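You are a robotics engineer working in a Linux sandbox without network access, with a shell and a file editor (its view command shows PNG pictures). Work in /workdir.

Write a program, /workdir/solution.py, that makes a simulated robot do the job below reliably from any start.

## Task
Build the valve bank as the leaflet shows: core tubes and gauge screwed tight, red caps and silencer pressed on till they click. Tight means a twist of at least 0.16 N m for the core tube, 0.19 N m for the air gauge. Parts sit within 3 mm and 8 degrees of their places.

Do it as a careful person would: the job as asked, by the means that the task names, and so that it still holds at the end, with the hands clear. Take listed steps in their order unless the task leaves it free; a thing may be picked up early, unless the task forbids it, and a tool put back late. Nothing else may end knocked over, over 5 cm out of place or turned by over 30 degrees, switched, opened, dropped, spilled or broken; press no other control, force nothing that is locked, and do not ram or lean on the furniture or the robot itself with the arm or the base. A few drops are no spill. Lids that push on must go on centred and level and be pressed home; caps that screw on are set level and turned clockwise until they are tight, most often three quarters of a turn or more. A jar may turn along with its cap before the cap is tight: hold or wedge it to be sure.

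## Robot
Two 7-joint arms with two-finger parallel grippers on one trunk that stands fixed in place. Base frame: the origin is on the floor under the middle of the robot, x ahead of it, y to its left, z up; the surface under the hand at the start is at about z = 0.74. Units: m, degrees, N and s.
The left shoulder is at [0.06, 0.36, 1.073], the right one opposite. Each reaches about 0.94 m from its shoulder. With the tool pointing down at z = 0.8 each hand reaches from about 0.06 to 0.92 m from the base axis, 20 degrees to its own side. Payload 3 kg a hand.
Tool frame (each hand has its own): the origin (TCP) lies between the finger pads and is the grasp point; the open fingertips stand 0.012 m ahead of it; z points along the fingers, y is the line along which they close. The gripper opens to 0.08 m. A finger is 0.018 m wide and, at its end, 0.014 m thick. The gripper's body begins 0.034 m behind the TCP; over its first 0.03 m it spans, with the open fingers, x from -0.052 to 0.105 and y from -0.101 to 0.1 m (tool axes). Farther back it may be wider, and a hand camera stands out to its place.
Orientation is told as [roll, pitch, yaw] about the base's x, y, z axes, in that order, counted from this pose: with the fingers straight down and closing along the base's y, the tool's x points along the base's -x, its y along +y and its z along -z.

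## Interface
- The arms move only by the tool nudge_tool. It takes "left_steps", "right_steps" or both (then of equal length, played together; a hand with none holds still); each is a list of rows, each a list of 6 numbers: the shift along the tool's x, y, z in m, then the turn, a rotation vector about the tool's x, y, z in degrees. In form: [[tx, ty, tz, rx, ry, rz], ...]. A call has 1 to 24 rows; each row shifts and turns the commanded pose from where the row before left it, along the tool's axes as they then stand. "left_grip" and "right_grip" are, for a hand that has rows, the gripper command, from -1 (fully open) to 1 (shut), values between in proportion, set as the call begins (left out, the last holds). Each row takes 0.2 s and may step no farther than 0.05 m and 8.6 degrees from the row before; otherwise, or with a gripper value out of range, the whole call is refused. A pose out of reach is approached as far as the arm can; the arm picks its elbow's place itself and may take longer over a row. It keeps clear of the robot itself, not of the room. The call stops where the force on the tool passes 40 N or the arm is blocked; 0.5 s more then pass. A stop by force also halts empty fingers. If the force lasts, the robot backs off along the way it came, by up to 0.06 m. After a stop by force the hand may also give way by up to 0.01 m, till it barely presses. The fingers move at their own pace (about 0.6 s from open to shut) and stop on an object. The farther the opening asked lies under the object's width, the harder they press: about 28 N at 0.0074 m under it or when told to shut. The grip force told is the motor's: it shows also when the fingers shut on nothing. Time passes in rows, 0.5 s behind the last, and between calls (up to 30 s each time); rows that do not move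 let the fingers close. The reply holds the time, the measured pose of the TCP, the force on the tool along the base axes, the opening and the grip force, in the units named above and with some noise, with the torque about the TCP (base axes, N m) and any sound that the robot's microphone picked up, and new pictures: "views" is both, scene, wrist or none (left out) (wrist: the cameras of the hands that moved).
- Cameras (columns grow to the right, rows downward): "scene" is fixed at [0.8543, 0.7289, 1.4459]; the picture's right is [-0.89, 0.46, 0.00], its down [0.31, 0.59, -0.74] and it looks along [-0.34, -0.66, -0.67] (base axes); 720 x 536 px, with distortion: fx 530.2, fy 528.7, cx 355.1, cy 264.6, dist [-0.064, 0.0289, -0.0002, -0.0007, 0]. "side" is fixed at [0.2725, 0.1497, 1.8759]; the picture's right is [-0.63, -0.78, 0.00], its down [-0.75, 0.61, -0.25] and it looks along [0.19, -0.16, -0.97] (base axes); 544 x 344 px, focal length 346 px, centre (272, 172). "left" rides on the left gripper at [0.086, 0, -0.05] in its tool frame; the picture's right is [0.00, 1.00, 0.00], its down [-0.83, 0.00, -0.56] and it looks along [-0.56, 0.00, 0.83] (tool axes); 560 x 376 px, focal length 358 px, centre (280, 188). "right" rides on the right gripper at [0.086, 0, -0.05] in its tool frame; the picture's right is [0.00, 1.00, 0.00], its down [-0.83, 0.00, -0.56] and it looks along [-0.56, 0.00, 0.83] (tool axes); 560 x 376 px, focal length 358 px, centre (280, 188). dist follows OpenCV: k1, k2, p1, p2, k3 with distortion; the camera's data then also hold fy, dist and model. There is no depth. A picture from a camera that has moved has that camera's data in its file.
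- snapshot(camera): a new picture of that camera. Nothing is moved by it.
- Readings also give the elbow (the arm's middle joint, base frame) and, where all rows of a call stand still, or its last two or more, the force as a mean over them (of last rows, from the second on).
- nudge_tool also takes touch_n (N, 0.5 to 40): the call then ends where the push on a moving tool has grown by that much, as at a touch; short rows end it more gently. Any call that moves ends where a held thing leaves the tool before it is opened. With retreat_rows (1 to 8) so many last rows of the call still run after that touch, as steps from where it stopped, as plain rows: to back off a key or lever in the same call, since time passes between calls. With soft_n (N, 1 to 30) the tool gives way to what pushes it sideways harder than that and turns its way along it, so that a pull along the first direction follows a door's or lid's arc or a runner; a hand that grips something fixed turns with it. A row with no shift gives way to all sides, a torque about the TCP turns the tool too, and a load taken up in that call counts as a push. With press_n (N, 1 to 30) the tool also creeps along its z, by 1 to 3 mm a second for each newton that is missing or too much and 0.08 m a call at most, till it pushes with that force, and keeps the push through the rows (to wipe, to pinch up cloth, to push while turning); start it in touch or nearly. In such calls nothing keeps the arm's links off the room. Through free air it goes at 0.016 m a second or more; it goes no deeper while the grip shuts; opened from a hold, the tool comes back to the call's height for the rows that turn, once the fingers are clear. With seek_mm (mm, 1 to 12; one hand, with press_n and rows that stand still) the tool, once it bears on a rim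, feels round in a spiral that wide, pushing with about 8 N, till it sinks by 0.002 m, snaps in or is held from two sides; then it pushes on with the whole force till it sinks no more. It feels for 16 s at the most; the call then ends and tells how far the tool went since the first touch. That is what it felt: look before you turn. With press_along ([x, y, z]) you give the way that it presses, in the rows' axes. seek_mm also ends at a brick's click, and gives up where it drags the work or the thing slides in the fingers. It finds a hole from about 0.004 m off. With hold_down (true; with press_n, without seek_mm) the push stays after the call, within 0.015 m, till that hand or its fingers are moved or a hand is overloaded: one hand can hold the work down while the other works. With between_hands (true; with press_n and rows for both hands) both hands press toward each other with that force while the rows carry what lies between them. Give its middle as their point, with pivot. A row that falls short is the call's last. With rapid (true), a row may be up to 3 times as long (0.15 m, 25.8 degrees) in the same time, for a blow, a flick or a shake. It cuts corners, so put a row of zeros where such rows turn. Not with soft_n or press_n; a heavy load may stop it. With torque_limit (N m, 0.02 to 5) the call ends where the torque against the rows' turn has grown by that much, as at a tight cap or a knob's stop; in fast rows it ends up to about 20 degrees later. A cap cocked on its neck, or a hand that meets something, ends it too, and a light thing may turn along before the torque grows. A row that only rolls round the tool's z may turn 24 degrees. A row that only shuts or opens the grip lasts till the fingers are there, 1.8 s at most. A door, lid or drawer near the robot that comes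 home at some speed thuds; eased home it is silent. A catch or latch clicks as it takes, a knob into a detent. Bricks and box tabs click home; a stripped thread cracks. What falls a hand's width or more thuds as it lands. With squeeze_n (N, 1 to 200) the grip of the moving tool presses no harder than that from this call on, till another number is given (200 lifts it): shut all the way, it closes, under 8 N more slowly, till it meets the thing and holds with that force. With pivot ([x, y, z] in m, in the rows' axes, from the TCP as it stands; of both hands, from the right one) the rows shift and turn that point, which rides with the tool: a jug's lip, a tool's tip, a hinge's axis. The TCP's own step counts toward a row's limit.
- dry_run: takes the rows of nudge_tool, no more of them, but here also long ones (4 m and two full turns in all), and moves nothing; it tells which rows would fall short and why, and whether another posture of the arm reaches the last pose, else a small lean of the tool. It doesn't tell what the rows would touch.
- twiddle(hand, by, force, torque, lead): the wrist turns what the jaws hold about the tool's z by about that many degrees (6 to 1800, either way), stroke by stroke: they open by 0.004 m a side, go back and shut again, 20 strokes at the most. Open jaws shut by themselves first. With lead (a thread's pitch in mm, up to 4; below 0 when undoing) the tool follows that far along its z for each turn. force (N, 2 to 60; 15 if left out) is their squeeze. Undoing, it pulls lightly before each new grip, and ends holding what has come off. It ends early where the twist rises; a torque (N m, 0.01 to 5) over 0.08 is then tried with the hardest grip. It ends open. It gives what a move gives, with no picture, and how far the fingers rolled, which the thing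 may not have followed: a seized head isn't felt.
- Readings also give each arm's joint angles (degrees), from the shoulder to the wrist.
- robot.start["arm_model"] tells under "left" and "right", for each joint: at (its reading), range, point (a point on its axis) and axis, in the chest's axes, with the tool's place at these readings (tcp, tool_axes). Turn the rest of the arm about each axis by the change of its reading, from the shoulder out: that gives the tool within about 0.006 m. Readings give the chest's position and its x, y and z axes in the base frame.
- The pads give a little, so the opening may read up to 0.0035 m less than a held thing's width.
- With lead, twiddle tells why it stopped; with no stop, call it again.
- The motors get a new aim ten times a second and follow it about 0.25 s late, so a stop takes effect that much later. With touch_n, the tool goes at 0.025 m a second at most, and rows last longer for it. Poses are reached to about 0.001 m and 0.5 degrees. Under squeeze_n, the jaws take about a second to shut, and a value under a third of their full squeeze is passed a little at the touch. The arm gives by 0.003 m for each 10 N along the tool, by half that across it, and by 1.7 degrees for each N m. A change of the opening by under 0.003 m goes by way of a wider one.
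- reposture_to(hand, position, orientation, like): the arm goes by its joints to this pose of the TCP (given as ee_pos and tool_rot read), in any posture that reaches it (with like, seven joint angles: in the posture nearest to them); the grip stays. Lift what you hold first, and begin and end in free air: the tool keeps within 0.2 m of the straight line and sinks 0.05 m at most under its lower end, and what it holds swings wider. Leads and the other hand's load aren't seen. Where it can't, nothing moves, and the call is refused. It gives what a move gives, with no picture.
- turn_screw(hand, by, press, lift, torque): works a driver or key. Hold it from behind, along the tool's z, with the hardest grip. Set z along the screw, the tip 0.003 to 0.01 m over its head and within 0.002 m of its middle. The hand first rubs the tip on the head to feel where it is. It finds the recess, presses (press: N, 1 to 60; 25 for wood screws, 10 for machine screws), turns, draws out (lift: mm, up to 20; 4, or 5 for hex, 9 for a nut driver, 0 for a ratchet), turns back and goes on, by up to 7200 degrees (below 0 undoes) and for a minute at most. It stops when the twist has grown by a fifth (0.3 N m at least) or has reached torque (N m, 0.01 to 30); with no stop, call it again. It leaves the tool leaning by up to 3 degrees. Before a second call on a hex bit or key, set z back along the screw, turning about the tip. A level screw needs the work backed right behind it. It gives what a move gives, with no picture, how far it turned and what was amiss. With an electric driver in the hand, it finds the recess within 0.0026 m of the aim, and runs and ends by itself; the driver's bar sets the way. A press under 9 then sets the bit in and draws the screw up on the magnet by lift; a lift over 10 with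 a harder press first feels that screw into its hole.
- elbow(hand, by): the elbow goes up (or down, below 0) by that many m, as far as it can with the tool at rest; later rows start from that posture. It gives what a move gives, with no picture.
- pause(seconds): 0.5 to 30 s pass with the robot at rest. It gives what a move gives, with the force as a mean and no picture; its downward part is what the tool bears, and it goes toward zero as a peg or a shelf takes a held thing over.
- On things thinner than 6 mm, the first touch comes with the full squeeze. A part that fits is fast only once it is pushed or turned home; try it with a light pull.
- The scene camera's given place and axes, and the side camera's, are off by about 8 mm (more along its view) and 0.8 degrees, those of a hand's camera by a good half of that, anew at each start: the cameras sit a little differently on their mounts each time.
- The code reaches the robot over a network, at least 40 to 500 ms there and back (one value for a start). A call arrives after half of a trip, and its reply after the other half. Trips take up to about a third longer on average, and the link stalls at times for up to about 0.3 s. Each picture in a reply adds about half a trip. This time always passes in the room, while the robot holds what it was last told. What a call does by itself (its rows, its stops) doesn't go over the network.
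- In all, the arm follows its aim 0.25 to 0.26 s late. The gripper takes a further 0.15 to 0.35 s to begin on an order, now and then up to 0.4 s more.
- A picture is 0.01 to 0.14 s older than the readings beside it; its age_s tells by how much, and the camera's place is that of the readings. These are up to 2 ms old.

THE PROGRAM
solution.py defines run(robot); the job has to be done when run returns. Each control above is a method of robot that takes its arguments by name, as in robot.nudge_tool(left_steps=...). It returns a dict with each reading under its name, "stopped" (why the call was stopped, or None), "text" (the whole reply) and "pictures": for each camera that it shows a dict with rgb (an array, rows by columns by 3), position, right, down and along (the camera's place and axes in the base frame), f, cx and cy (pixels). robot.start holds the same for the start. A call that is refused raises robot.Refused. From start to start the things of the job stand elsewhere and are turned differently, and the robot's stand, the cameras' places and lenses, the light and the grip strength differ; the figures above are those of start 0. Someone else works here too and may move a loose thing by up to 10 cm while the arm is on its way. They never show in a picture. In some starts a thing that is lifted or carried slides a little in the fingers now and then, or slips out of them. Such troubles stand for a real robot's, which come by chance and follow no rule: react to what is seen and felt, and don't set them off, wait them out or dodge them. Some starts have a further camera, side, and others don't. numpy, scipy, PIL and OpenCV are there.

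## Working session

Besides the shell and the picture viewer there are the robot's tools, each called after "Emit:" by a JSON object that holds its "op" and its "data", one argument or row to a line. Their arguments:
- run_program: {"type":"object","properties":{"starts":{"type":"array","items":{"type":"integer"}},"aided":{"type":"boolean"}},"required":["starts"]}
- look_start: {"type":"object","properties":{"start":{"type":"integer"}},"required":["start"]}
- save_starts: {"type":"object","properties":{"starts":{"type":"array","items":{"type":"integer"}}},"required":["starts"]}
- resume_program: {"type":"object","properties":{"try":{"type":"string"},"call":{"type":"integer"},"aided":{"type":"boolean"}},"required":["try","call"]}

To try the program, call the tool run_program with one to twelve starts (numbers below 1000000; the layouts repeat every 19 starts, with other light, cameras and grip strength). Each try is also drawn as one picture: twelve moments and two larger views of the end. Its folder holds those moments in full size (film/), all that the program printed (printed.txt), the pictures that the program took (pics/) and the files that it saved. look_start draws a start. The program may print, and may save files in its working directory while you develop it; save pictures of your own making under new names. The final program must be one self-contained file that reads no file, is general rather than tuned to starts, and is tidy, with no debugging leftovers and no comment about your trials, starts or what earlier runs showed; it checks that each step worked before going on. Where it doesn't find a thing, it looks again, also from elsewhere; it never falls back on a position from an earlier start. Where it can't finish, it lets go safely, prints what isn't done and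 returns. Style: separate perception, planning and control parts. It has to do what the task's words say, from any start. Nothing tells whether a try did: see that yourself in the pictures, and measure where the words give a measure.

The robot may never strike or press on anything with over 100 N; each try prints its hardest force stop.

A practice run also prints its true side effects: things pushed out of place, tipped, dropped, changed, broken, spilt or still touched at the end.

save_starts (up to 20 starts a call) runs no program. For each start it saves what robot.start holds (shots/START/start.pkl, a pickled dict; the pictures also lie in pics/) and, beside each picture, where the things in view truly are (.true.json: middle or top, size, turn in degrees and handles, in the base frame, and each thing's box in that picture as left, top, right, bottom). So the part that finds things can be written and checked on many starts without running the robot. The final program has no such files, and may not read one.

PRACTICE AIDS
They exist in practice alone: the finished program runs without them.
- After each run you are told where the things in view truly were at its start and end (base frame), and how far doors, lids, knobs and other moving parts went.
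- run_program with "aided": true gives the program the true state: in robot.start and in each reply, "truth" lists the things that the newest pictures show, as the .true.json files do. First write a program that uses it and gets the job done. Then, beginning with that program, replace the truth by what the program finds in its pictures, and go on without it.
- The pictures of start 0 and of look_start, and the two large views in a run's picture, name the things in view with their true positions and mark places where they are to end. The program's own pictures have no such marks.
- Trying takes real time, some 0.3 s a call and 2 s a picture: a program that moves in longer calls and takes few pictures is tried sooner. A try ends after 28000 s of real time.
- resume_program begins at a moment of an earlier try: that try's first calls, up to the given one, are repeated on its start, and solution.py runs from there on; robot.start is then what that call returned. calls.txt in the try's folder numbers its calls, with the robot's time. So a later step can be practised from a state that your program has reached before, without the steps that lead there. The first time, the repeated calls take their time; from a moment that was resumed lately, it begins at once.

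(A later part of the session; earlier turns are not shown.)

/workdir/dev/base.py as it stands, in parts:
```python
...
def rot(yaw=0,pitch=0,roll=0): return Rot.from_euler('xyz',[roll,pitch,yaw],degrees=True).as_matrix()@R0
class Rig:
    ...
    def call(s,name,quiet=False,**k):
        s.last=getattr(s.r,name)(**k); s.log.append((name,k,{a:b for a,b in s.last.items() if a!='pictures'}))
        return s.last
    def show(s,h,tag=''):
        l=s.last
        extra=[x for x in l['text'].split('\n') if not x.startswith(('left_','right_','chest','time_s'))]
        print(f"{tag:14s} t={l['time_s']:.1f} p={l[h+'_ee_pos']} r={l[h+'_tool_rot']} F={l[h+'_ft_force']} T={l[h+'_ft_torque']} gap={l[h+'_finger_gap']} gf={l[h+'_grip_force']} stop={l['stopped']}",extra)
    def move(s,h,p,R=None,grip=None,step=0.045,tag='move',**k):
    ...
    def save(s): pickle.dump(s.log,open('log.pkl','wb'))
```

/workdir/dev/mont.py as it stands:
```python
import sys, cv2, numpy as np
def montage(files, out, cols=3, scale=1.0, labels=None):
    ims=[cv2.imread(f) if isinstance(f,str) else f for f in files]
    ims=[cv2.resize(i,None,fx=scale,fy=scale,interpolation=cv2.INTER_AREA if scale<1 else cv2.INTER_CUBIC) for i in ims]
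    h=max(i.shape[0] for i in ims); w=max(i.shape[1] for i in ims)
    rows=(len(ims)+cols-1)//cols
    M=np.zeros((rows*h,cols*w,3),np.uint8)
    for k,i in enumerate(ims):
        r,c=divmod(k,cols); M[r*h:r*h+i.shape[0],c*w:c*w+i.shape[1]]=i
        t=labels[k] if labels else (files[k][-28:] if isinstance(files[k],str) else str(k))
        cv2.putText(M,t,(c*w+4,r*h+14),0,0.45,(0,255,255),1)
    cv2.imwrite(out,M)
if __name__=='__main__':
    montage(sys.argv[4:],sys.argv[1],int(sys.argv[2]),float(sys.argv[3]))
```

View /workdir/view/m1.png

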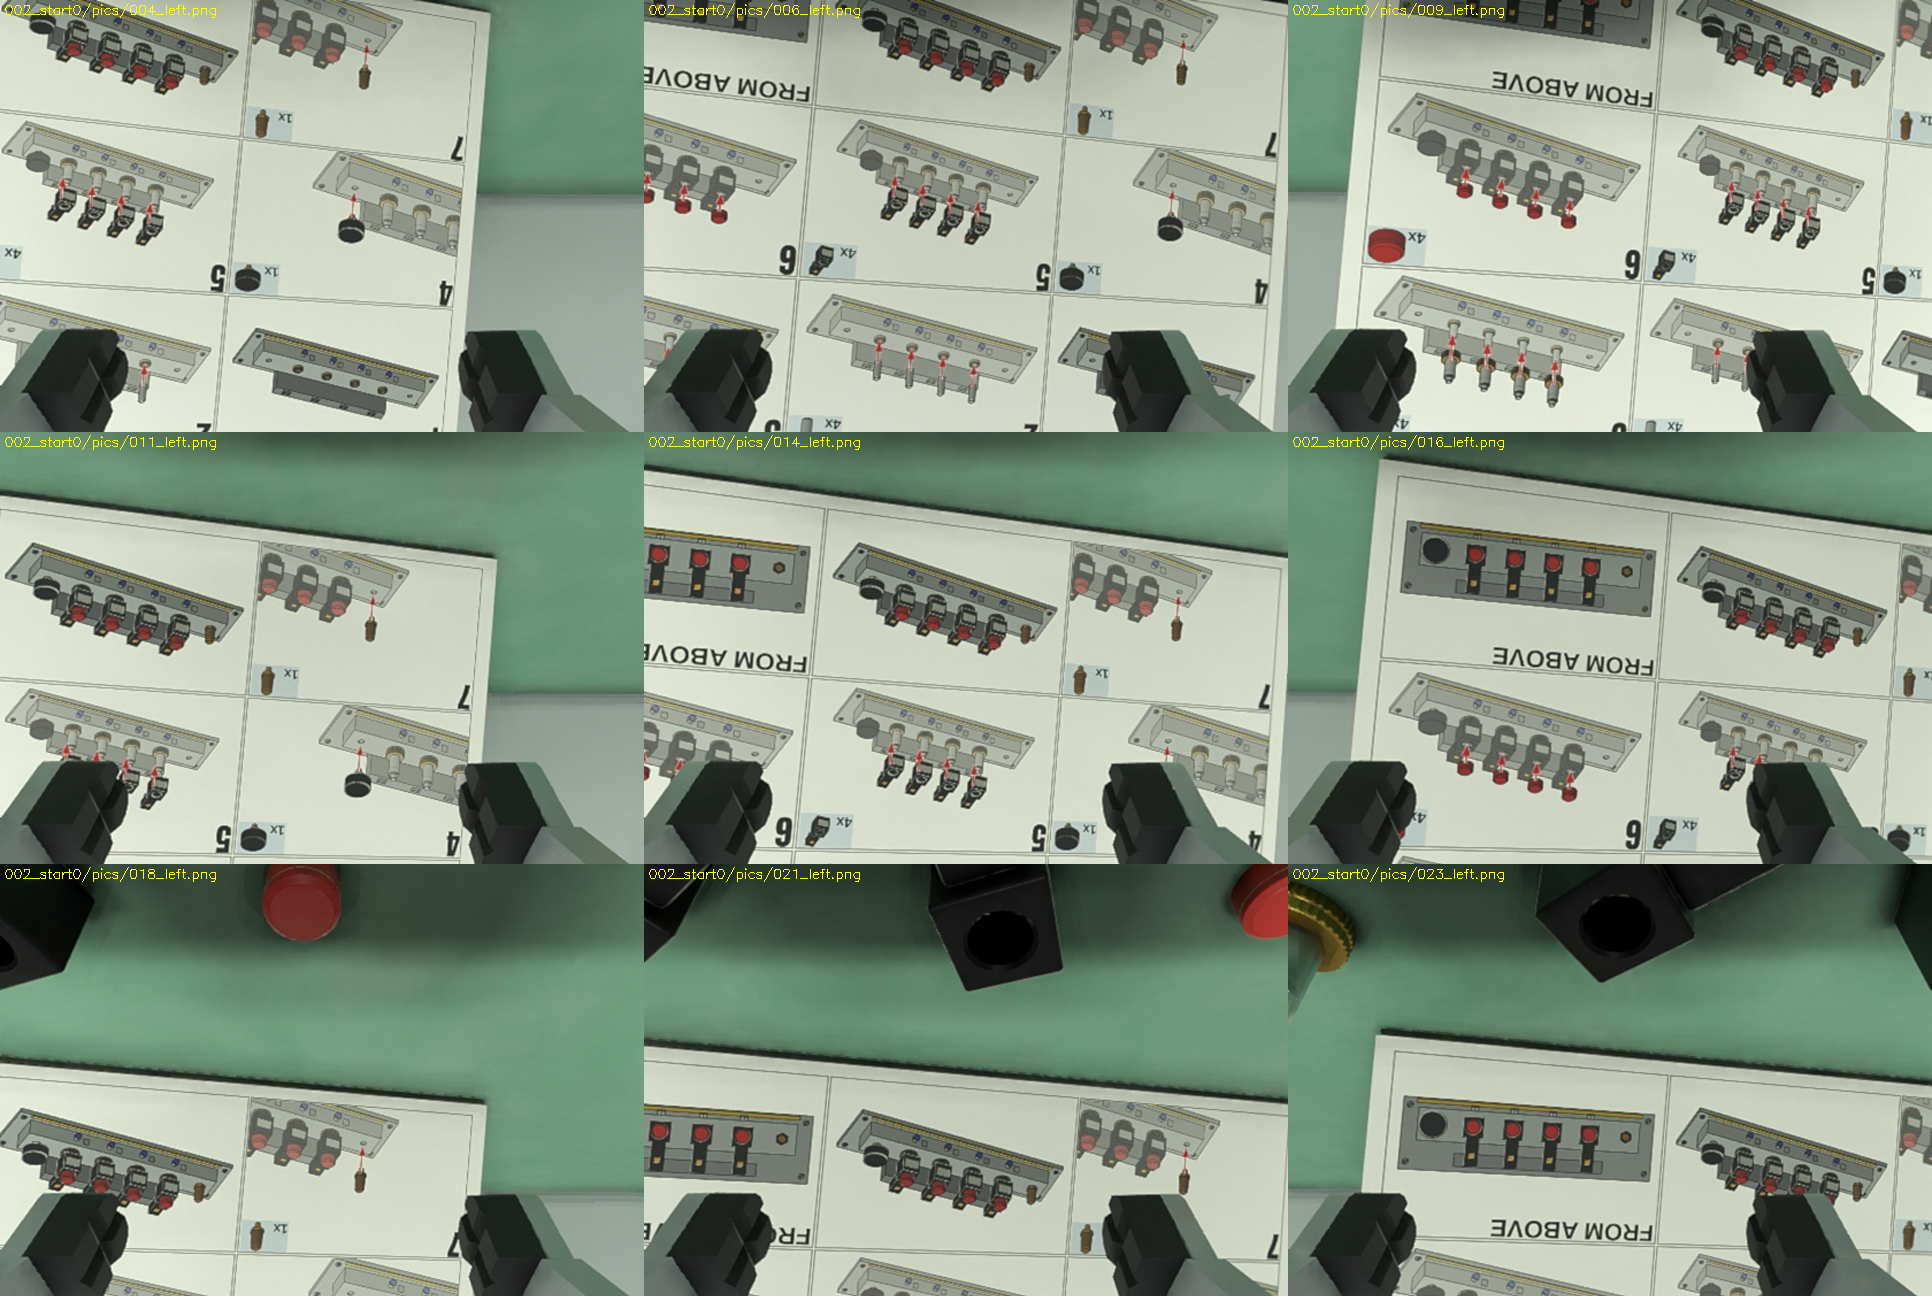

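```bash
cd /workdir; python3 -c "
import cv2,sys
sys.path.insert(0,'dev')
from mont import montage
P='runs/002_start0/pics/'
montage([cv2.rotate(cv2.imread(P+n+'_left.png'),cv2.ROTATE_180) for n in ('027','029','031','034','036','038','041','002')],'view/m1.png',3,1.15)
montage([cv2.rotate(cv2.imread(P+n+'_left.png'),cv2.ROTATE_180) for n in ('009','016')],'view/m2.png',2,1.7)
"
```

```text
(no output)
```

View /workdir/view/m1.png

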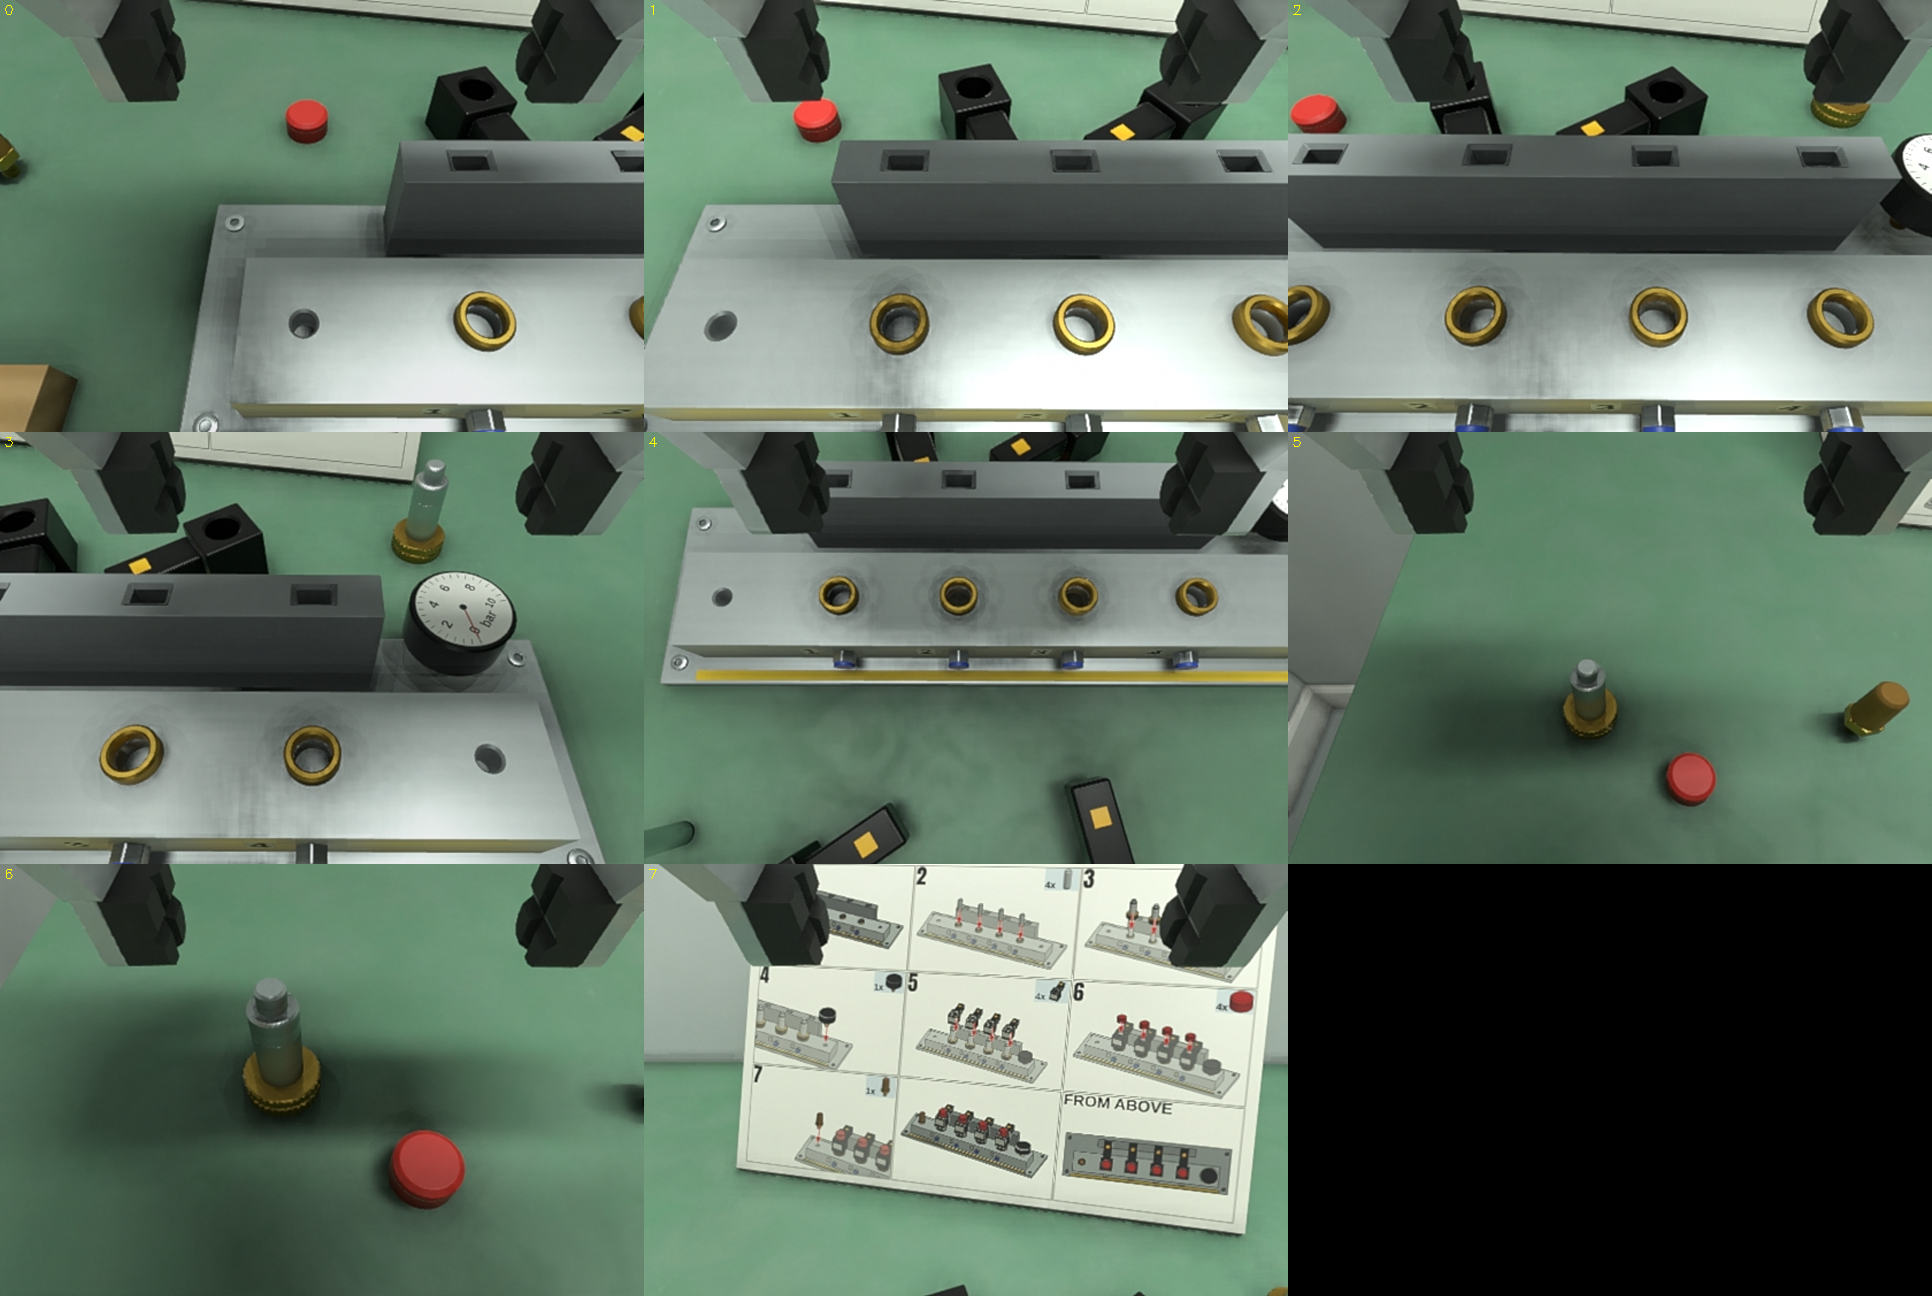

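View /workdir/view/m2.png

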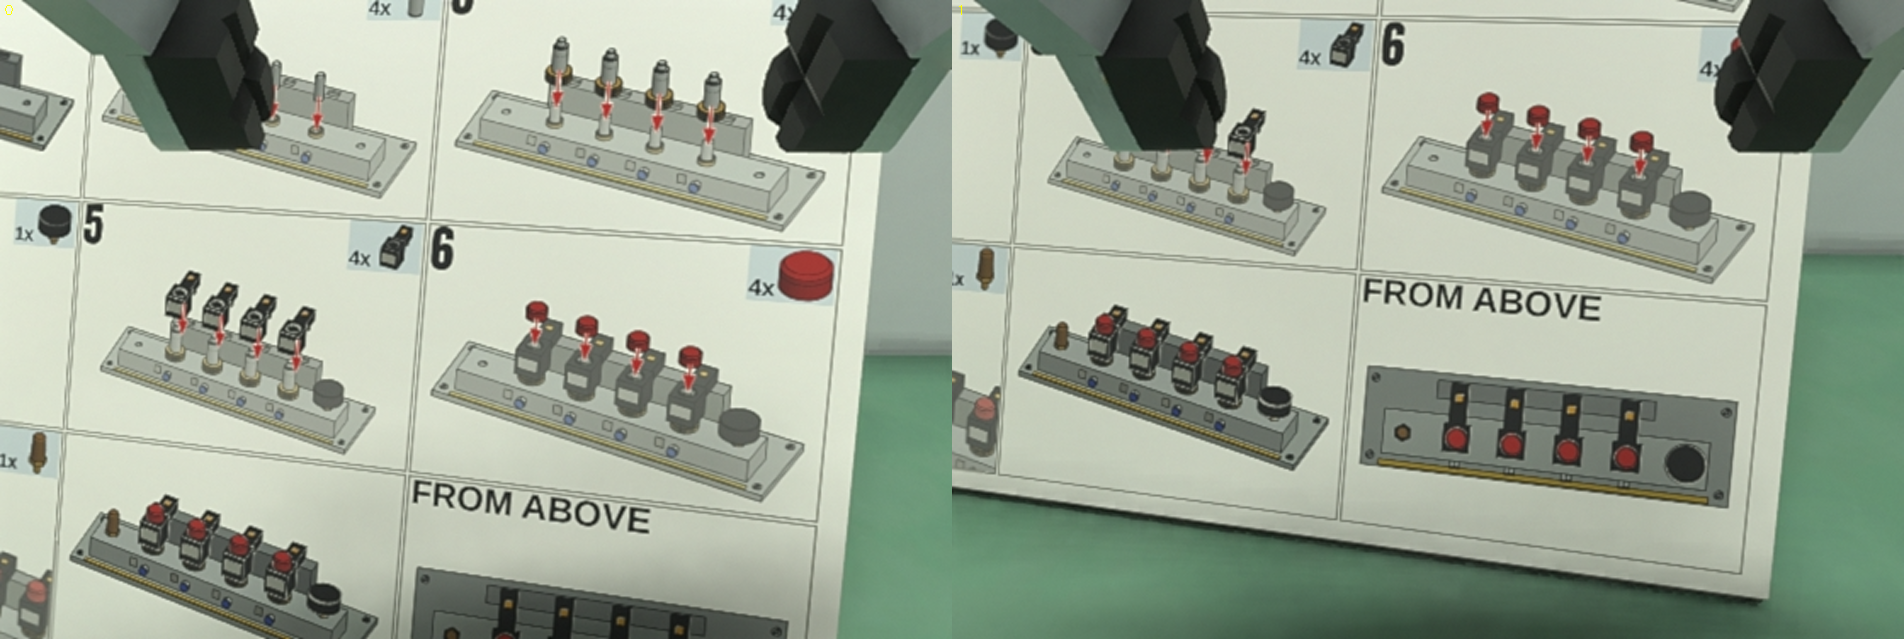

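```bash
cd /workdir; python3 -c "
import cv2,sys,numpy as np
sys.path.insert(0,'dev')
from mont import montage
P='runs/002_start0/pics/'
def g(i): return (255*(i/255.)**0.5).astype(np.uint8)
a=cv2.imread(P+'014_left.png'); b=cv2.imread(P+'034_left.png'); c=cv2.imread(P+'038_left.png');d=cv2.imread(P+'021_left.png')
r=lambda i:cv2.rotate(i,cv2.ROTATE_180)
montage([g(r(a[256:376,20:180])),g(r(a[256:376,380:540])),r(b[150:270,80:240]),r(c[90:210,0:160]),g(r(d[0:120,230:390])),r(b[40:160,210:370])],'view/m1.png',3,4)
"; python3 -c "
import pickle
L=pickle.load(open('/workdir/runs/002_start0/log.pkl','rb'))
print(L[0][2]['text']); print(len(L[0][2]['truth']))
"
```

```text
time_s: 1.5
left_ee_pos: [0.6596, 0.0285, 0.991]
left_tool_rot: [0.2, -24.6, 0.2]
left_ft_force: [0.3, -0.3, 0.9]
left_ft_torque: [0.02, 0.0, 0.02]
left_finger_gap: 0.0799
left_grip_force: 0.0
left_joint angles: [27.3, 20.2, 2.8, 110.0, -26.2, 30.9, 50.4]
left_elbow: [0.2233, 0.2701, 1.3427]
right_ee_pos: [0.4512, -0.3173, 1.0151]
right_tool_rot: [0.0, 0.0, 0.0]
right_ft_force: [0.6, -0.4, -0.6]
right_ft_torque: [0.02, -0.01, -0.01]
right_finger_gap: 0.0798
right_grip_force: 0.1
right_joint angles: [1.6, -22.9, 4.6, 151.2, 2.2, 51.5, 4.4]
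right_elbow: [0.0121, -0.3546, 1.3956]
left joints allow a turn about the tool's z of: [280.0, -120.0]
chest position: [-0.0002, 0.0001, 1.073]
chest axes: [[1.0, -0.0001, 0.0002], [0.0001, 1.0, -0.0002], [-0.0002, 0.0002, 1.0]]
16
```

View /workdir/view/m1.png

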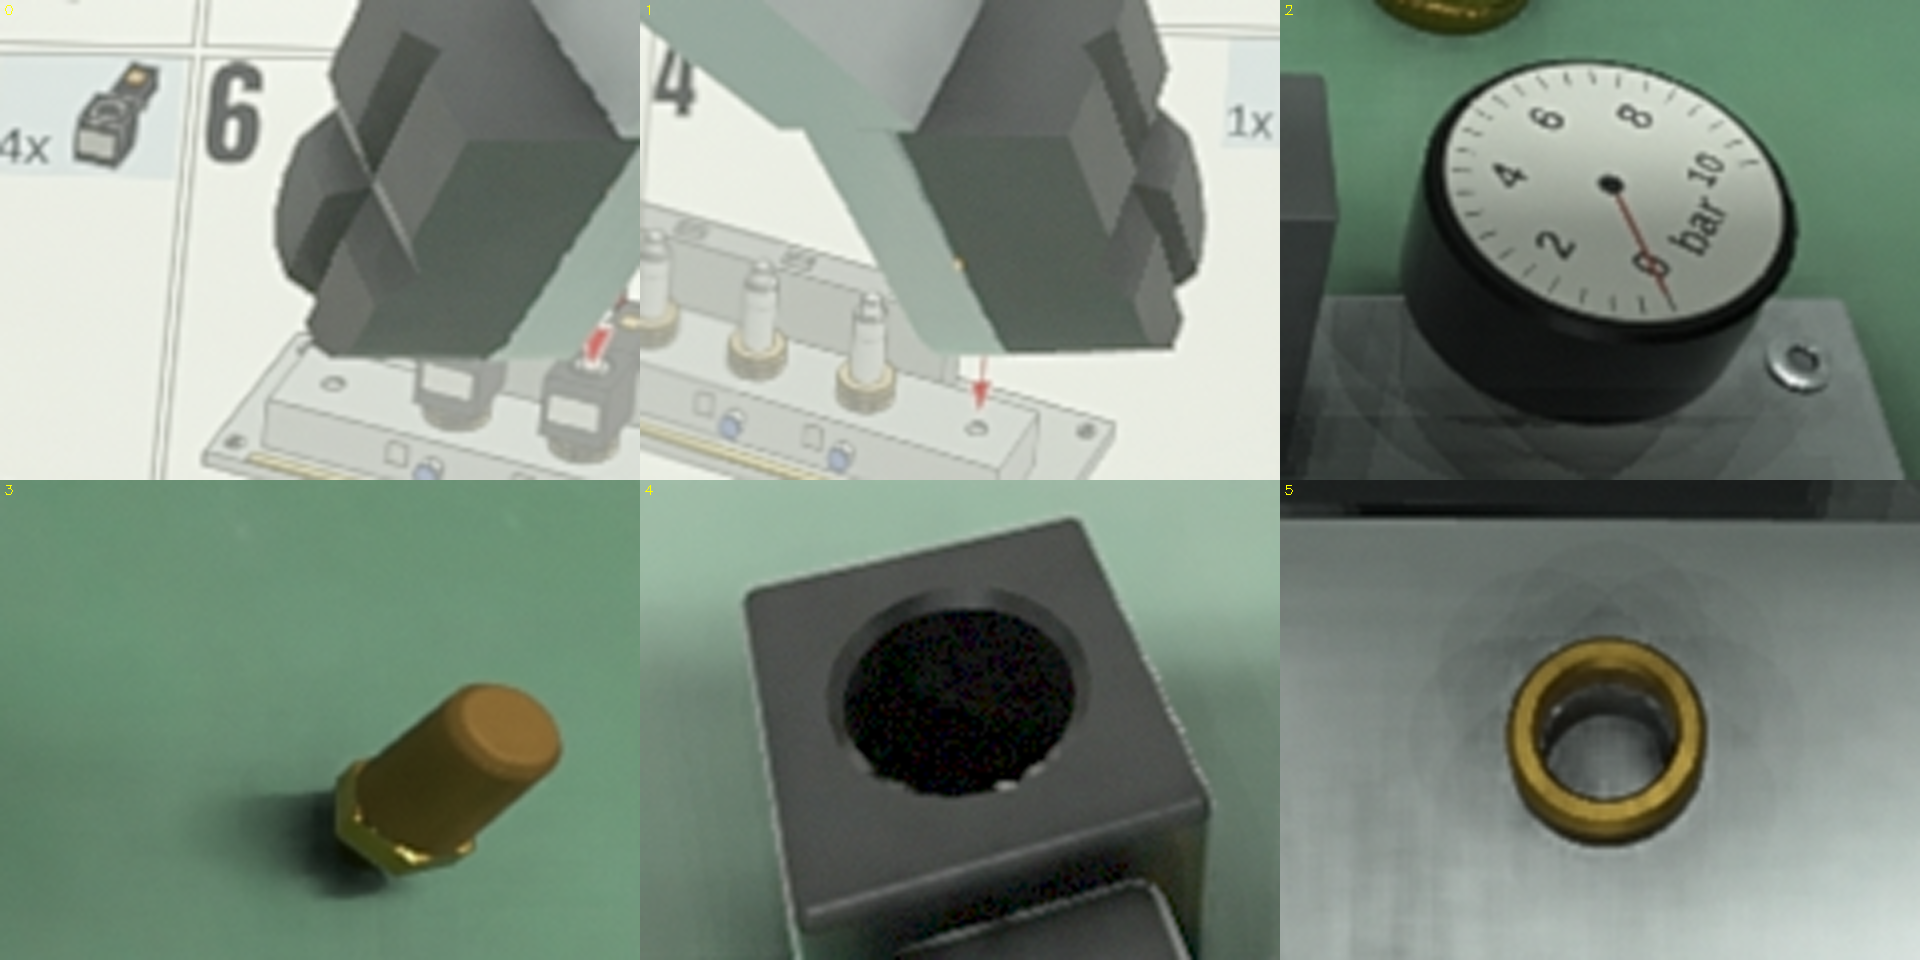

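```bash
cd /workdir; cat > dev/e2.py <<'E'
def run(robot):
    g=Rig(robot); h='left'
    Z=[[0]*6]
    g.move(h,[0.55,0.05,0.92],rot(0))
    for i in range(3): g.call('nudge_tool',left_steps=Z); g.show(h,'zero')
    g.call('pause',seconds=1); g.show(h,'pause')
    for i in range(3): g.move(h,[0.55,0.05,0.92],rot(0),tag='corr')
    for i in range(4): g.call('nudge_tool',left_steps=[[0,0.0003,0,0,0,0]]); g.show(h,'+0.3y')
    for i in range(4): g.call('nudge_tool',left_steps=[[0,-0.0003,0,0,0,0]]); g.show(h,'-0.3y')
    for i in range(3): g.call('nudge_tool',left_steps=[[0,0,0.001,0,0,0]]); g.show(h,'+1z')
    # views
    C=np.array([0.565,0.0,0.775])
    for yaw,pitch,d,dy in ((0,0,0.25,0),(0,34,0.25,0),(-60,0,0.22,0),(-90,10,0.2,0.03),(-130,10,0.22,0),(-180,20,0.22,0),(-90,34,0.25,0),(45,0,0.22,0),(75,20,0.22,0.03),(0,-15,0.2,0.06),(0,-15,0.2,-0.06),(0,34,0.17,0.08),(0,34,0.17,-0.08)):
        R=rot(yaw,pitch); al=R@np.array([-0.5627,0,0.8267])
        cam=C+[0,dy,0]-al*d; p=cam-R@np.array([0.086,0,-0.05])
        if p[2]<0.87: p=p-al*(0.87-p[2])/-al[2]
        g.move(h,p,R); g.call('nudge_tool',left_steps=Z*2,views='wrist'); g.show(h,'settled')
    g.move(h,[0.55,0.05,0.92],rot(0),grip=1)
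    g.call('nudge_tool',left_steps=Z*2,views='wrist')
    for xy in ((0.565,0.03),(0.61,0.0),(0.52,0.26)):
        g.move(h,[*xy,0.84],rot(0))
        g.move(h,[*xy,0.745],rot(0),touch_n=3,step=0.005,tag='touch')
        g.move(h,[*xy,0.85],rot(0))
    g.save()
E
cat dev/base.py dev/e2.py > solution.py; sed -i "s/,extra)/,[e for e in extra if 'allow a turn' not in e])/" dev/base.py; cat dev/base.py dev/e2.py > solution.py
```

```text
(no output)
```

Emit:
{"op": "run_program", "data": {
  "starts": [0]
}}

```text
start 0: the program ran to its end; ended at 83 s after 56 calls; force stops 0; side effects: none; picture: runs/003_start0/film.png
truly, at the start (base frame, m): valve plunger middle [0.451, 0.153, 0.759], turned -157.0 degrees; valve coil middle [0.439, 0.07, 0.757], turned -146.0 degrees; valve plunger middle [0.545, 0.445, 0.759], turned 30.0 degrees; valve coil middle [0.672, 0.038, 0.757], turned 108.0 degrees; valve plunger middle [0.477, -0.382, 0.759], turned -116.0 degrees; valve coil middle [0.676, -0.043, 0.757], turned 34.0 degrees; valve plunger middle [0.457, -0.181, 0.759], turned -121.0 degrees; valve coil middle [0.442, -0.061, 0.757], turned -77.0 degrees; core tube middle [0.403, 0.15, 0.767], turned -141.0 degrees; coil cap middle [0.697, 0.133, 0.747], turned -126.0 degrees; core tube middle [0.672, 0.436, 0.767], turned -53.0 degrees; coil cap middle [0.634, 0.385, 0.747], turned 8.0 degrees; core tube middle [0.711, -0.169, 0.767], turned 17.0 degrees; coil cap middle [0.387, -0.351, 0.747], turned 133.0 degrees; core tube middle [0.801, -0.415, 0.767], turned -140.0 degrees; coil cap middle [0.577, -0.496, 0.747], turned 113.0 degrees
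truly, at the end (base frame, m): valve plunger middle [0.545, 0.445, 0.759], turned 30.0 degrees; valve coil middle [0.672, 0.038, 0.757], turned 108.0 degrees; valve plunger middle [0.477, -0.382, 0.759], turned -116.0 degrees; valve coil middle [0.676, -0.043, 0.757], turned 34.0 degrees; valve plunger middle [0.457, -0.181, 0.759], turned -121.0 degrees; valve coil middle [0.442, -0.061, 0.757], turned -77.0 degrees; core tube middle [0.403, 0.15, 0.767], turned -141.0 degrees; coil cap middle [0.697, 0.133, 0.747], turned -126.0 degrees; core tube middle [0.672, 0.436, 0.767], turned -53.0 degrees; coil cap middle [0.634, 0.385, 0.747], turned 8.0 degrees; core tube middle [0.711, -0.169, 0.767], turned 17.0 degrees; coil cap middle [0.387, -0.351, 0.747], turned 133.0 degrees; core tube middle [0.801, -0.415, 0.767], turned -140.0 degrees; coil cap middle [0.577, -0.496, 0.747], turned 113.0 degrees; air gauge middle [0.625, -0.168, 0.767], turned -34.0 degrees; exhaust silencer middle [0.663, 0.29, 0.762], turned -108.0 degrees
        t=62.4 p=[0.6079, -0.0806, 0.8694] r=[-0.2, 34.1, 0.1] F=[0.3, 0.4, 1.0] T=[0.01, 0.0, -0.02] gap=0.0799 gf=0.2 stop=None []
move           t=64.6 p=[0.5475, 0.05, 0.9191] r=[0.0, 0.0, -0.4] F=[0.2, 0.2, -0.4] T=[0.02, 0.04, 0.01] gap=0.0002 gf=21.5 stop=None []
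move           t=66.9 p=[0.5675, 0.0318, 0.8389] r=[0.1, 0.1, 0.2] F=[-0.3, -0.7, 0.4] T=[-0.02, -0.04, -0.03] gap=0.0002 gf=21.8 stop=None []
touch          t=69.9 p=[0.566, 0.0282, 0.7945] r=[0.0, 0.0, 0.2] F=[0.2, 0.3, -0.5] T=[0.01, 0.01, -0.03] gap=0.0002 gf=21.8 stop=stopped in row 11 (left hand): the force on the tool changed by as much as was asked; the commanded pose now lies on the row's line, as far along as the tool got ["stopped in row 11 (left hand): the force on the tool changed by as much as was asked; the commanded pose now lies on the row's line, as far along as the tool got"]
move           t=71.1 p=[0.5657, 0.0298, 0.848] r=[0.0, -0.2, 0.2] F=[-0.4, 0.1, -0.6] T=[-0.04, 0.02, -0.01] gap=0.0002 gf=21.8 stop=None []
move           t=72.2 p=[0.6099, -0.0005, 0.8414] r=[0.1, 0.0, -0.4] F=[0.0, 0.6, -0.2] T=[-0.02, -0.02, 0.03] gap=0.0002 gf=22.2 stop=None []
touch          t=74.5 p=[0.6088, 0.0003, 0.8123] r=[0.0, -0.1, -0.4] F=[0.2, -0.1, -0.3] T=[0.01, -0.02, 0.01] gap=0.0002 gf=21.6 stop=stopped in row 8 (left hand): the force on the tool changed by as much as was asked; the commanded pose now lies on the row's line, as far along as the tool got ["stopped in row 8 (left hand): the force on the tool changed by as much as was asked; the commanded pose now lies on the row's line, as far along as the tool got"]
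move           t=75.4 p=[0.6104, 0.0007, 0.849] r=[0.0, -0.1, 0.1] F=[-0.6, 0.4, -0.2] T=[-0.03, 0.0, 0.03] gap=0.0002 gf=21.9 stop=None []
move           t=77.5 p=[0.5197, 0.2623, 0.8408] r=[-0.2, 0.0, 0.4] F=[-0.4, -0.4, 1.1] T=[0.02, 0.01, 0.03] gap=0.0002 gf=22.0 stop=None []
touch          t=81.4 p=[0.518, 0.2572, 0.774] r=[0.0, 0.1, -0.1] F=[0.3, 0.6, 0.7] T=[-0.01, -0.03, 0.02] gap=0.0002 gf=21.3 stop=stopped in row 16 (left hand): the force on the tool changed by as much as was asked; the commanded pose now lies on the row's line, as far along as the tool got ["stopped in row 16 (left hand): the force on the tool changed by as much as was asked; the commanded pose now lies on the row's line, as far along as the tool got"]
move           t=82.5 p=[0.5213, 0.2585, 0.8479] r=[0.0, 0.1, -0.1] F=[-0.7, 0.4, -0.2] T=[-0.04, 0.0, 0.02] gap=0.0002 gf=21.5 stop=None []
```

```bash
cd /workdir; cat runs/003*/printed.txt | cut -c1-230
```

```text
move           t=1.3 p=[0.55, 0.0497, 0.9201] r=[0.1, 0.1, 0.1] F=[0.5, 0.8, 0.2] T=[-0.01, -0.03, 0.01] gap=0.0799 gf=0.2 stop=None []
zero           t=2.2 p=[0.5497, 0.0493, 0.9199] r=[0.0, 0.0, 0.1] F=[-0.1, -0.3, 0.3] T=[-0.03, -0.01, 0.02] gap=0.0799 gf=0.0 stop=None []
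zero           t=3.1 p=[0.5497, 0.0493, 0.9199] r=[0.0, 0.0, 0.1] F=[1.1, 1.0, -0.2] T=[0.02, 0.01, 0.0] gap=0.0799 gf=0.1 stop=None []
zero           t=4.0 p=[0.5497, 0.0493, 0.9199] r=[0.0, 0.0, 0.1] F=[-0.8, -0.7, -0.1] T=[-0.02, 0.02, 0.02] gap=0.0799 gf=0.0 stop=None []
pause          t=5.7 p=[0.5497, 0.0493, 0.9199] r=[0.0, 0.0, 0.1] F=[0.8, 0.7, 0.2] T=[0.0, 0.0, 0.02] gap=0.0799 gf=0.1 stop=None []
corr           t=6.6 p=[0.5502, 0.0502, 0.9199] r=[0.0, 0.0, 0.0] F=[-0.3, 0.4, -0.5] T=[-0.02, -0.02, -0.04] gap=0.0799 gf=0.1 stop=None []
corr           t=7.5 p=[0.5493, 0.0506, 0.92] r=[0.0, 0.0, 0.0] F=[0.3, 0.5, 0.4] T=[-0.02, 0.0, 0.01] gap=0.0799 gf=0.1 stop=None []
corr           t=8.5 p=[0.5508, 0.05, 0.9203] r=[0.0, 0.0, 0.0] F=[0.4, -0.7, 0.2] T=[0.0, 0.0, -0.02] gap=0.0799 gf=0.1 stop=None []
+0.3y          t=9.4 p=[0.5508, 0.05, 0.9203] r=[0.0, 0.0, 0.0] F=[-1.2, -0.3, -1.2] T=[0.02, 0.02, 0.0] gap=0.0799 gf=0.0 stop=None []
+0.3y          t=10.3 p=[0.5514, 0.0505, 0.9202] r=[0.0, 0.0, 0.0] F=[-0.5, 0.1, -0.2] T=[0.01, -0.03, 0.0] gap=0.0799 gf=0.0 stop=None []
+0.3y          t=11.2 p=[0.5513, 0.0505, 0.9202] r=[0.0, 0.0, 0.0] F=[-0.1, -0.1, 0.3] T=[-0.01, -0.05, 0.01] gap=0.0799 gf=0.0 stop=None []
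+0.3y          t=12.1 p=[0.5513, 0.0505, 0.9202] r=[0.0, 0.0, 0.0] F=[-0.4, 0.6, 0.1] T=[-0.02, 0.01, 0.03] gap=0.0799 gf=0.0 stop=None []
-0.3y          t=13.0 p=[0.5503, 0.0512, 0.9202] r=[0.0, 0.0, 0.0] F=[0.2, 0.7, -0.5] T=[0.0, 0.03, 0.0] gap=0.0799 gf=0.0 stop=None []
-0.3y          t=13.9 p=[0.551, 0.0505, 0.9204] r=[0.0, 0.0, 0.0] F=[-0.3, -0.2, -0.6] T=[-0.03, 0.02, -0.02] gap=0.0799 gf=0.1 stop=None []
-0.3y          t=14.8 p=[0.5508, 0.0495, 0.9201] r=[0.0, 0.0, 0.0] F=[0.2, 0.5, 0.2] T=[0.03, 0.01, -0.01] gap=0.0799 gf=0.1 stop=None []
-0.3y          t=15.7 p=[0.5508, 0.0496, 0.9201] r=[0.0, 0.0, 0.0] F=[-0.3, 0.4, -0.4] T=[0.0, -0.03, 0.0] gap=0.0799 gf=0.0 stop=None []
+1z            t=16.6 p=[0.5509, 0.0499, 0.9193] r=[0.0, 0.0, 0.0] F=[-0.3, -0.4, 1.2] T=[-0.05, 0.0, 0.0] gap=0.0799 gf=0.0 stop=None []
+1z            t=17.5 p=[0.5506, 0.0496, 0.918] r=[0.0, 0.0, 0.0] F=[-0.3, -0.6, -0.4] T=[-0.02, -0.02, 0.04] gap=0.0799 gf=0.0 stop=None []
+1z            t=18.4 p=[0.5506, 0.0498, 0.9169] r=[0.0, 0.0, 0.0] F=[0.2, 0.4, 0.4] T=[-0.02, -0.01, 0.02] gap=0.0799 gf=0.0 stop=None []
move           t=19.5 p=[0.5099, 0.0019, 0.9325] r=[0.1, -0.1, 0.1] F=[0.8, 0.1, 0.2] T=[-0.01, 0.02, 0.03] gap=0.0799 gf=0.1 stop=None []
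settled        t=20.6 p=[0.51, 0.0019, 0.9325] r=[0.0, 0.0, 0.0] F=[0.7, 0.4, 1.7] T=[-0.01, -0.01, -0.01] gap=0.0799 gf=0.0 stop=None []
move           t=22.4 p=[0.607, -0.0022, 0.9367] r=[-0.3, 33.9, -0.3] F=[-0.1, -0.1, 0.2] T=[0.0, -0.02, 0.01] gap=0.0799 gf=0.0 stop=None []
settled        t=23.5 p=[0.607, -0.002, 0.936] r=[-0.2, 33.9, -0.2] F=[0.3, -0.4, 0.4] T=[-0.03, -0.03, -0.05] gap=0.0799 gf=0.2 stop=None []
move           t=26.2 p=[0.5466, 0.0343, 0.9056] r=[0.0, 0.5, -60.2] F=[0.3, -0.1, 0.3] T=[-0.02, -0.01, 0.02] gap=0.0799 gf=0.1 stop=None []
settled        t=27.4 p=[0.5465, 0.0341, 0.9057] r=[0.1, 0.2, -60.0] F=[0.5, -1.1, 0.4] T=[0.0, 0.02, 0.03] gap=0.0799 gf=0.1 stop=None []
move           t=29.1 p=[0.5657, 0.0345, 0.8944] r=[-0.2, 10.2, -90.1] F=[-0.4, 0.3, 0.7] T=[-0.05, -0.01, 0.02] gap=0.0799 gf=0.1 stop=None []
settled        t=30.1 p=[0.5659, 0.0345, 0.8946] r=[-0.1, 10.1, -89.8] F=[-0.1, -0.4, 0.7] T=[-0.02, 0.04, 0.0] gap=0.0799 gf=0.0 stop=None []
move           t=32.2 p=[0.575, 0.0118, 0.9113] r=[0.0, 9.8, -130.3] F=[0.6, -0.2, -0.4] T=[0.01, 0.01, -0.02] gap=0.0799 gf=0.0 stop=None []
settled        t=33.3 p=[0.5746, 0.0115, 0.9114] r=[0.1, 9.8, -130.1] F=[0.2, 0.4, 0.3] T=[0.0, 0.0, 0.04] gap=0.0799 gf=0.1 stop=None []
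move           t=35.6 p=[0.5543, -0.0007, 0.9114] r=[-0.3, 20.1, 179.9] F=[-0.2, -0.3, 0.3] T=[0.02, -0.03, 0.02] gap=0.0799 gf=0.0 stop=None []
settled        t=36.6 p=[0.5537, -0.0011, 0.9106] r=[-0.2, 20.1, 180.0] F=[0.4, -0.7, -1.0] T=[0.02, 0.0, 0.01] gap=0.0799 gf=0.1 stop=None []
move           t=39.9 p=[0.5642, -0.0412, 0.9361] r=[0.2, 33.9, -90.0] F=[-1.4, 0.1, 1.1] T=[-0.03, 0.01, -0.03] gap=0.0799 gf=0.0 stop=None []
settled        t=41.0 p=[0.5644, -0.041, 0.936] r=[0.2, 34.0, -90.3] F=[0.1, -0.2, 0.9] T=[-0.01, 0.03, -0.02] gap=0.0799 gf=0.0 stop=None []
move           t=45.5 p=[0.5387, -0.027, 0.9064] r=[-0.2, 0.2, 45.2] F=[-0.4, 0.2, 0.6] T=[0.02, 0.02, 0.01] gap=0.0799 gf=0.1 stop=None []
settled        t=46.6 p=[0.5386, -0.0269, 0.9065] r=[-0.2, 0.3, 45.2] F=[-0.2, -0.5, 0.4] T=[0.01, -0.01, -0.05] gap=0.0799 gf=0.1 stop=None []
move           t=48.4 p=[0.5687, 0.0389, 0.9131] r=[0.0, 20.0, 75.0] F=[0.5, 0.2, 0.1] T=[-0.01, -0.01, 0.0] gap=0.0799 gf=0.1 stop=None []
settled        t=49.5 p=[0.5685, 0.0388, 0.9129] r=[0.0, 19.9, 74.9] F=[0.0, 0.7, -0.2] T=[0.01, 0.02, 0.0] gap=0.0799 gf=0.1 stop=None []
move           t=52.5 p=[0.5094, 0.0608, 0.8797] r=[-0.2, -15.0, 0.0] F=[0.6, 0.1, 0.1] T=[0.01, -0.02, -0.01] gap=0.0799 gf=0.1 stop=None []
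settled        t=53.6 p=[0.5094, 0.0609, 0.8797] r=[-0.2, -14.8, 0.2] F=[0.0, 0.1, 0.2] T=[0.0, 0.04, 0.03] gap=0.0799 gf=0.2 stop=None []
move           t=55.0 p=[0.508, -0.0598, 0.879] r=[0.5, -15.0, 0.1] F=[-0.3, 0.4, 0.2] T=[-0.02, 0.0, 0.0] gap=0.0799 gf=0.0 stop=None []
settled        t=56.1 p=[0.508, -0.06, 0.8791] r=[0.2, -15.1, 0.1] F=[1.0, 0.3, -0.1] T=[-0.01, 0.02, 0.0] gap=0.0799 gf=0.0 stop=None []
move           t=58.3 p=[0.6096, 0.0802, 0.8698] r=[0.1, 33.9, -0.3] F=[-0.6, -0.2, -0.2] T=[0.01, -0.03, -0.04] gap=0.0799 gf=0.1 stop=None []
settled        t=59.4 p=[0.6104, 0.0808, 0.87] r=[0.3, 33.8, -0.2] F=[0.7, 0.3, 1.5] T=[0.0, 0.0, 0.03] gap=0.0799 gf=0.0 stop=None []
move           t=61.3 p=[0.608, -0.081, 0.8695] r=[-0.1, 33.9, 0.1] F=[-0.1, -0.5, -0.3] T=[-0.03, -0.02, 0.02] gap=0.0799 gf=0.0 stop=None []
settled        t=62.4 p=[0.6079, -0.0806, 0.8694] r=[-0.2, 34.1, 0.1] F=[0.3, 0.4, 1.0] T=[0.01, 0.0, -0.02] gap=0.0799 gf=0.2 stop=None []
move           t=64.6 p=[0.5475, 0.05, 0.9191] r=[0.0, 0.0, -0.4] F=[0.2, 0.2, -0.4] T=[0.02, 0.04, 0.01] gap=0.0002 gf=21.5 stop=None []
move           t=66.9 p=[0.5675, 0.0318, 0.8389] r=[0.1, 0.1, 0.2] F=[-0.3, -0.7, 0.4] T=[-0.02, -0.04, -0.03] gap=0.0002 gf=21.8 stop=None []
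touch          t=69.9 p=[0.566, 0.0282, 0.7945] r=[0.0, 0.0, 0.2] F=[0.2, 0.3, -0.5] T=[0.01, 0.01, -0.03] gap=0.0002 gf=21.8 stop=stopped in row 11 (left hand): the force on the tool changed by as much as was asked; the commanded
move           t=71.1 p=[0.5657, 0.0298, 0.848] r=[0.0, -0.2, 0.2] F=[-0.4, 0.1, -0.6] T=[-0.04, 0.02, -0.01] gap=0.0002 gf=21.8 stop=None []
move           t=72.2 p=[0.6099, -0.0005, 0.8414] r=[0.1, 0.0, -0.4] F=[0.0, 0.6, -0.2] T=[-0.02, -0.02, 0.03] gap=0.0002 gf=22.2 stop=None []
touch          t=74.5 p=[0.6088, 0.0003, 0.8123] r=[0.0, -0.1, -0.4] F=[0.2, -0.1, -0.3] T=[0.01, -0.02, 0.01] gap=0.0002 gf=21.6 stop=stopped in row 8 (left hand): the force on the tool changed by as much as was asked; the comman
move           t=75.4 p=[0.6104, 0.0007, 0.849] r=[0.0, -0.1, 0.1] F=[-0.6, 0.4, -0.2] T=[-0.03, 0.0, 0.03] gap=0.0002 gf=21.9 stop=None []
move           t=77.5 p=[0.5197, 0.2623, 0.8408] r=[-0.2, 0.0, 0.4] F=[-0.4, -0.4, 1.1] T=[0.02, 0.01, 0.03] gap=0.0002 gf=22.0 stop=None []
touch          t=81.4 p=[0.518, 0.2572, 0.774] r=[0.0, 0.1, -0.1] F=[0.3, 0.6, 0.7] T=[-0.01, -0.03, 0.02] gap=0.0002 gf=21.3 stop=stopped in row 16 (left hand): the force on the tool changed by as much as was asked; the commanded
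move           t=82.5 p=[0.5213, 0.2585, 0.8479] r=[0.0, 0.1, -0.1] F=[-0.7, 0.4, -0.2] T=[-0.04, 0.0, 0.02] gap=0.0002 gf=21.5 stop=None []
```

```bash
cd /workdir; python3 dev/mont.py view/m1.png 4 0.87 $(ls runs/003_start0/pics/*left.png | sed -n 2,15p)
```

```text
(no output)
```

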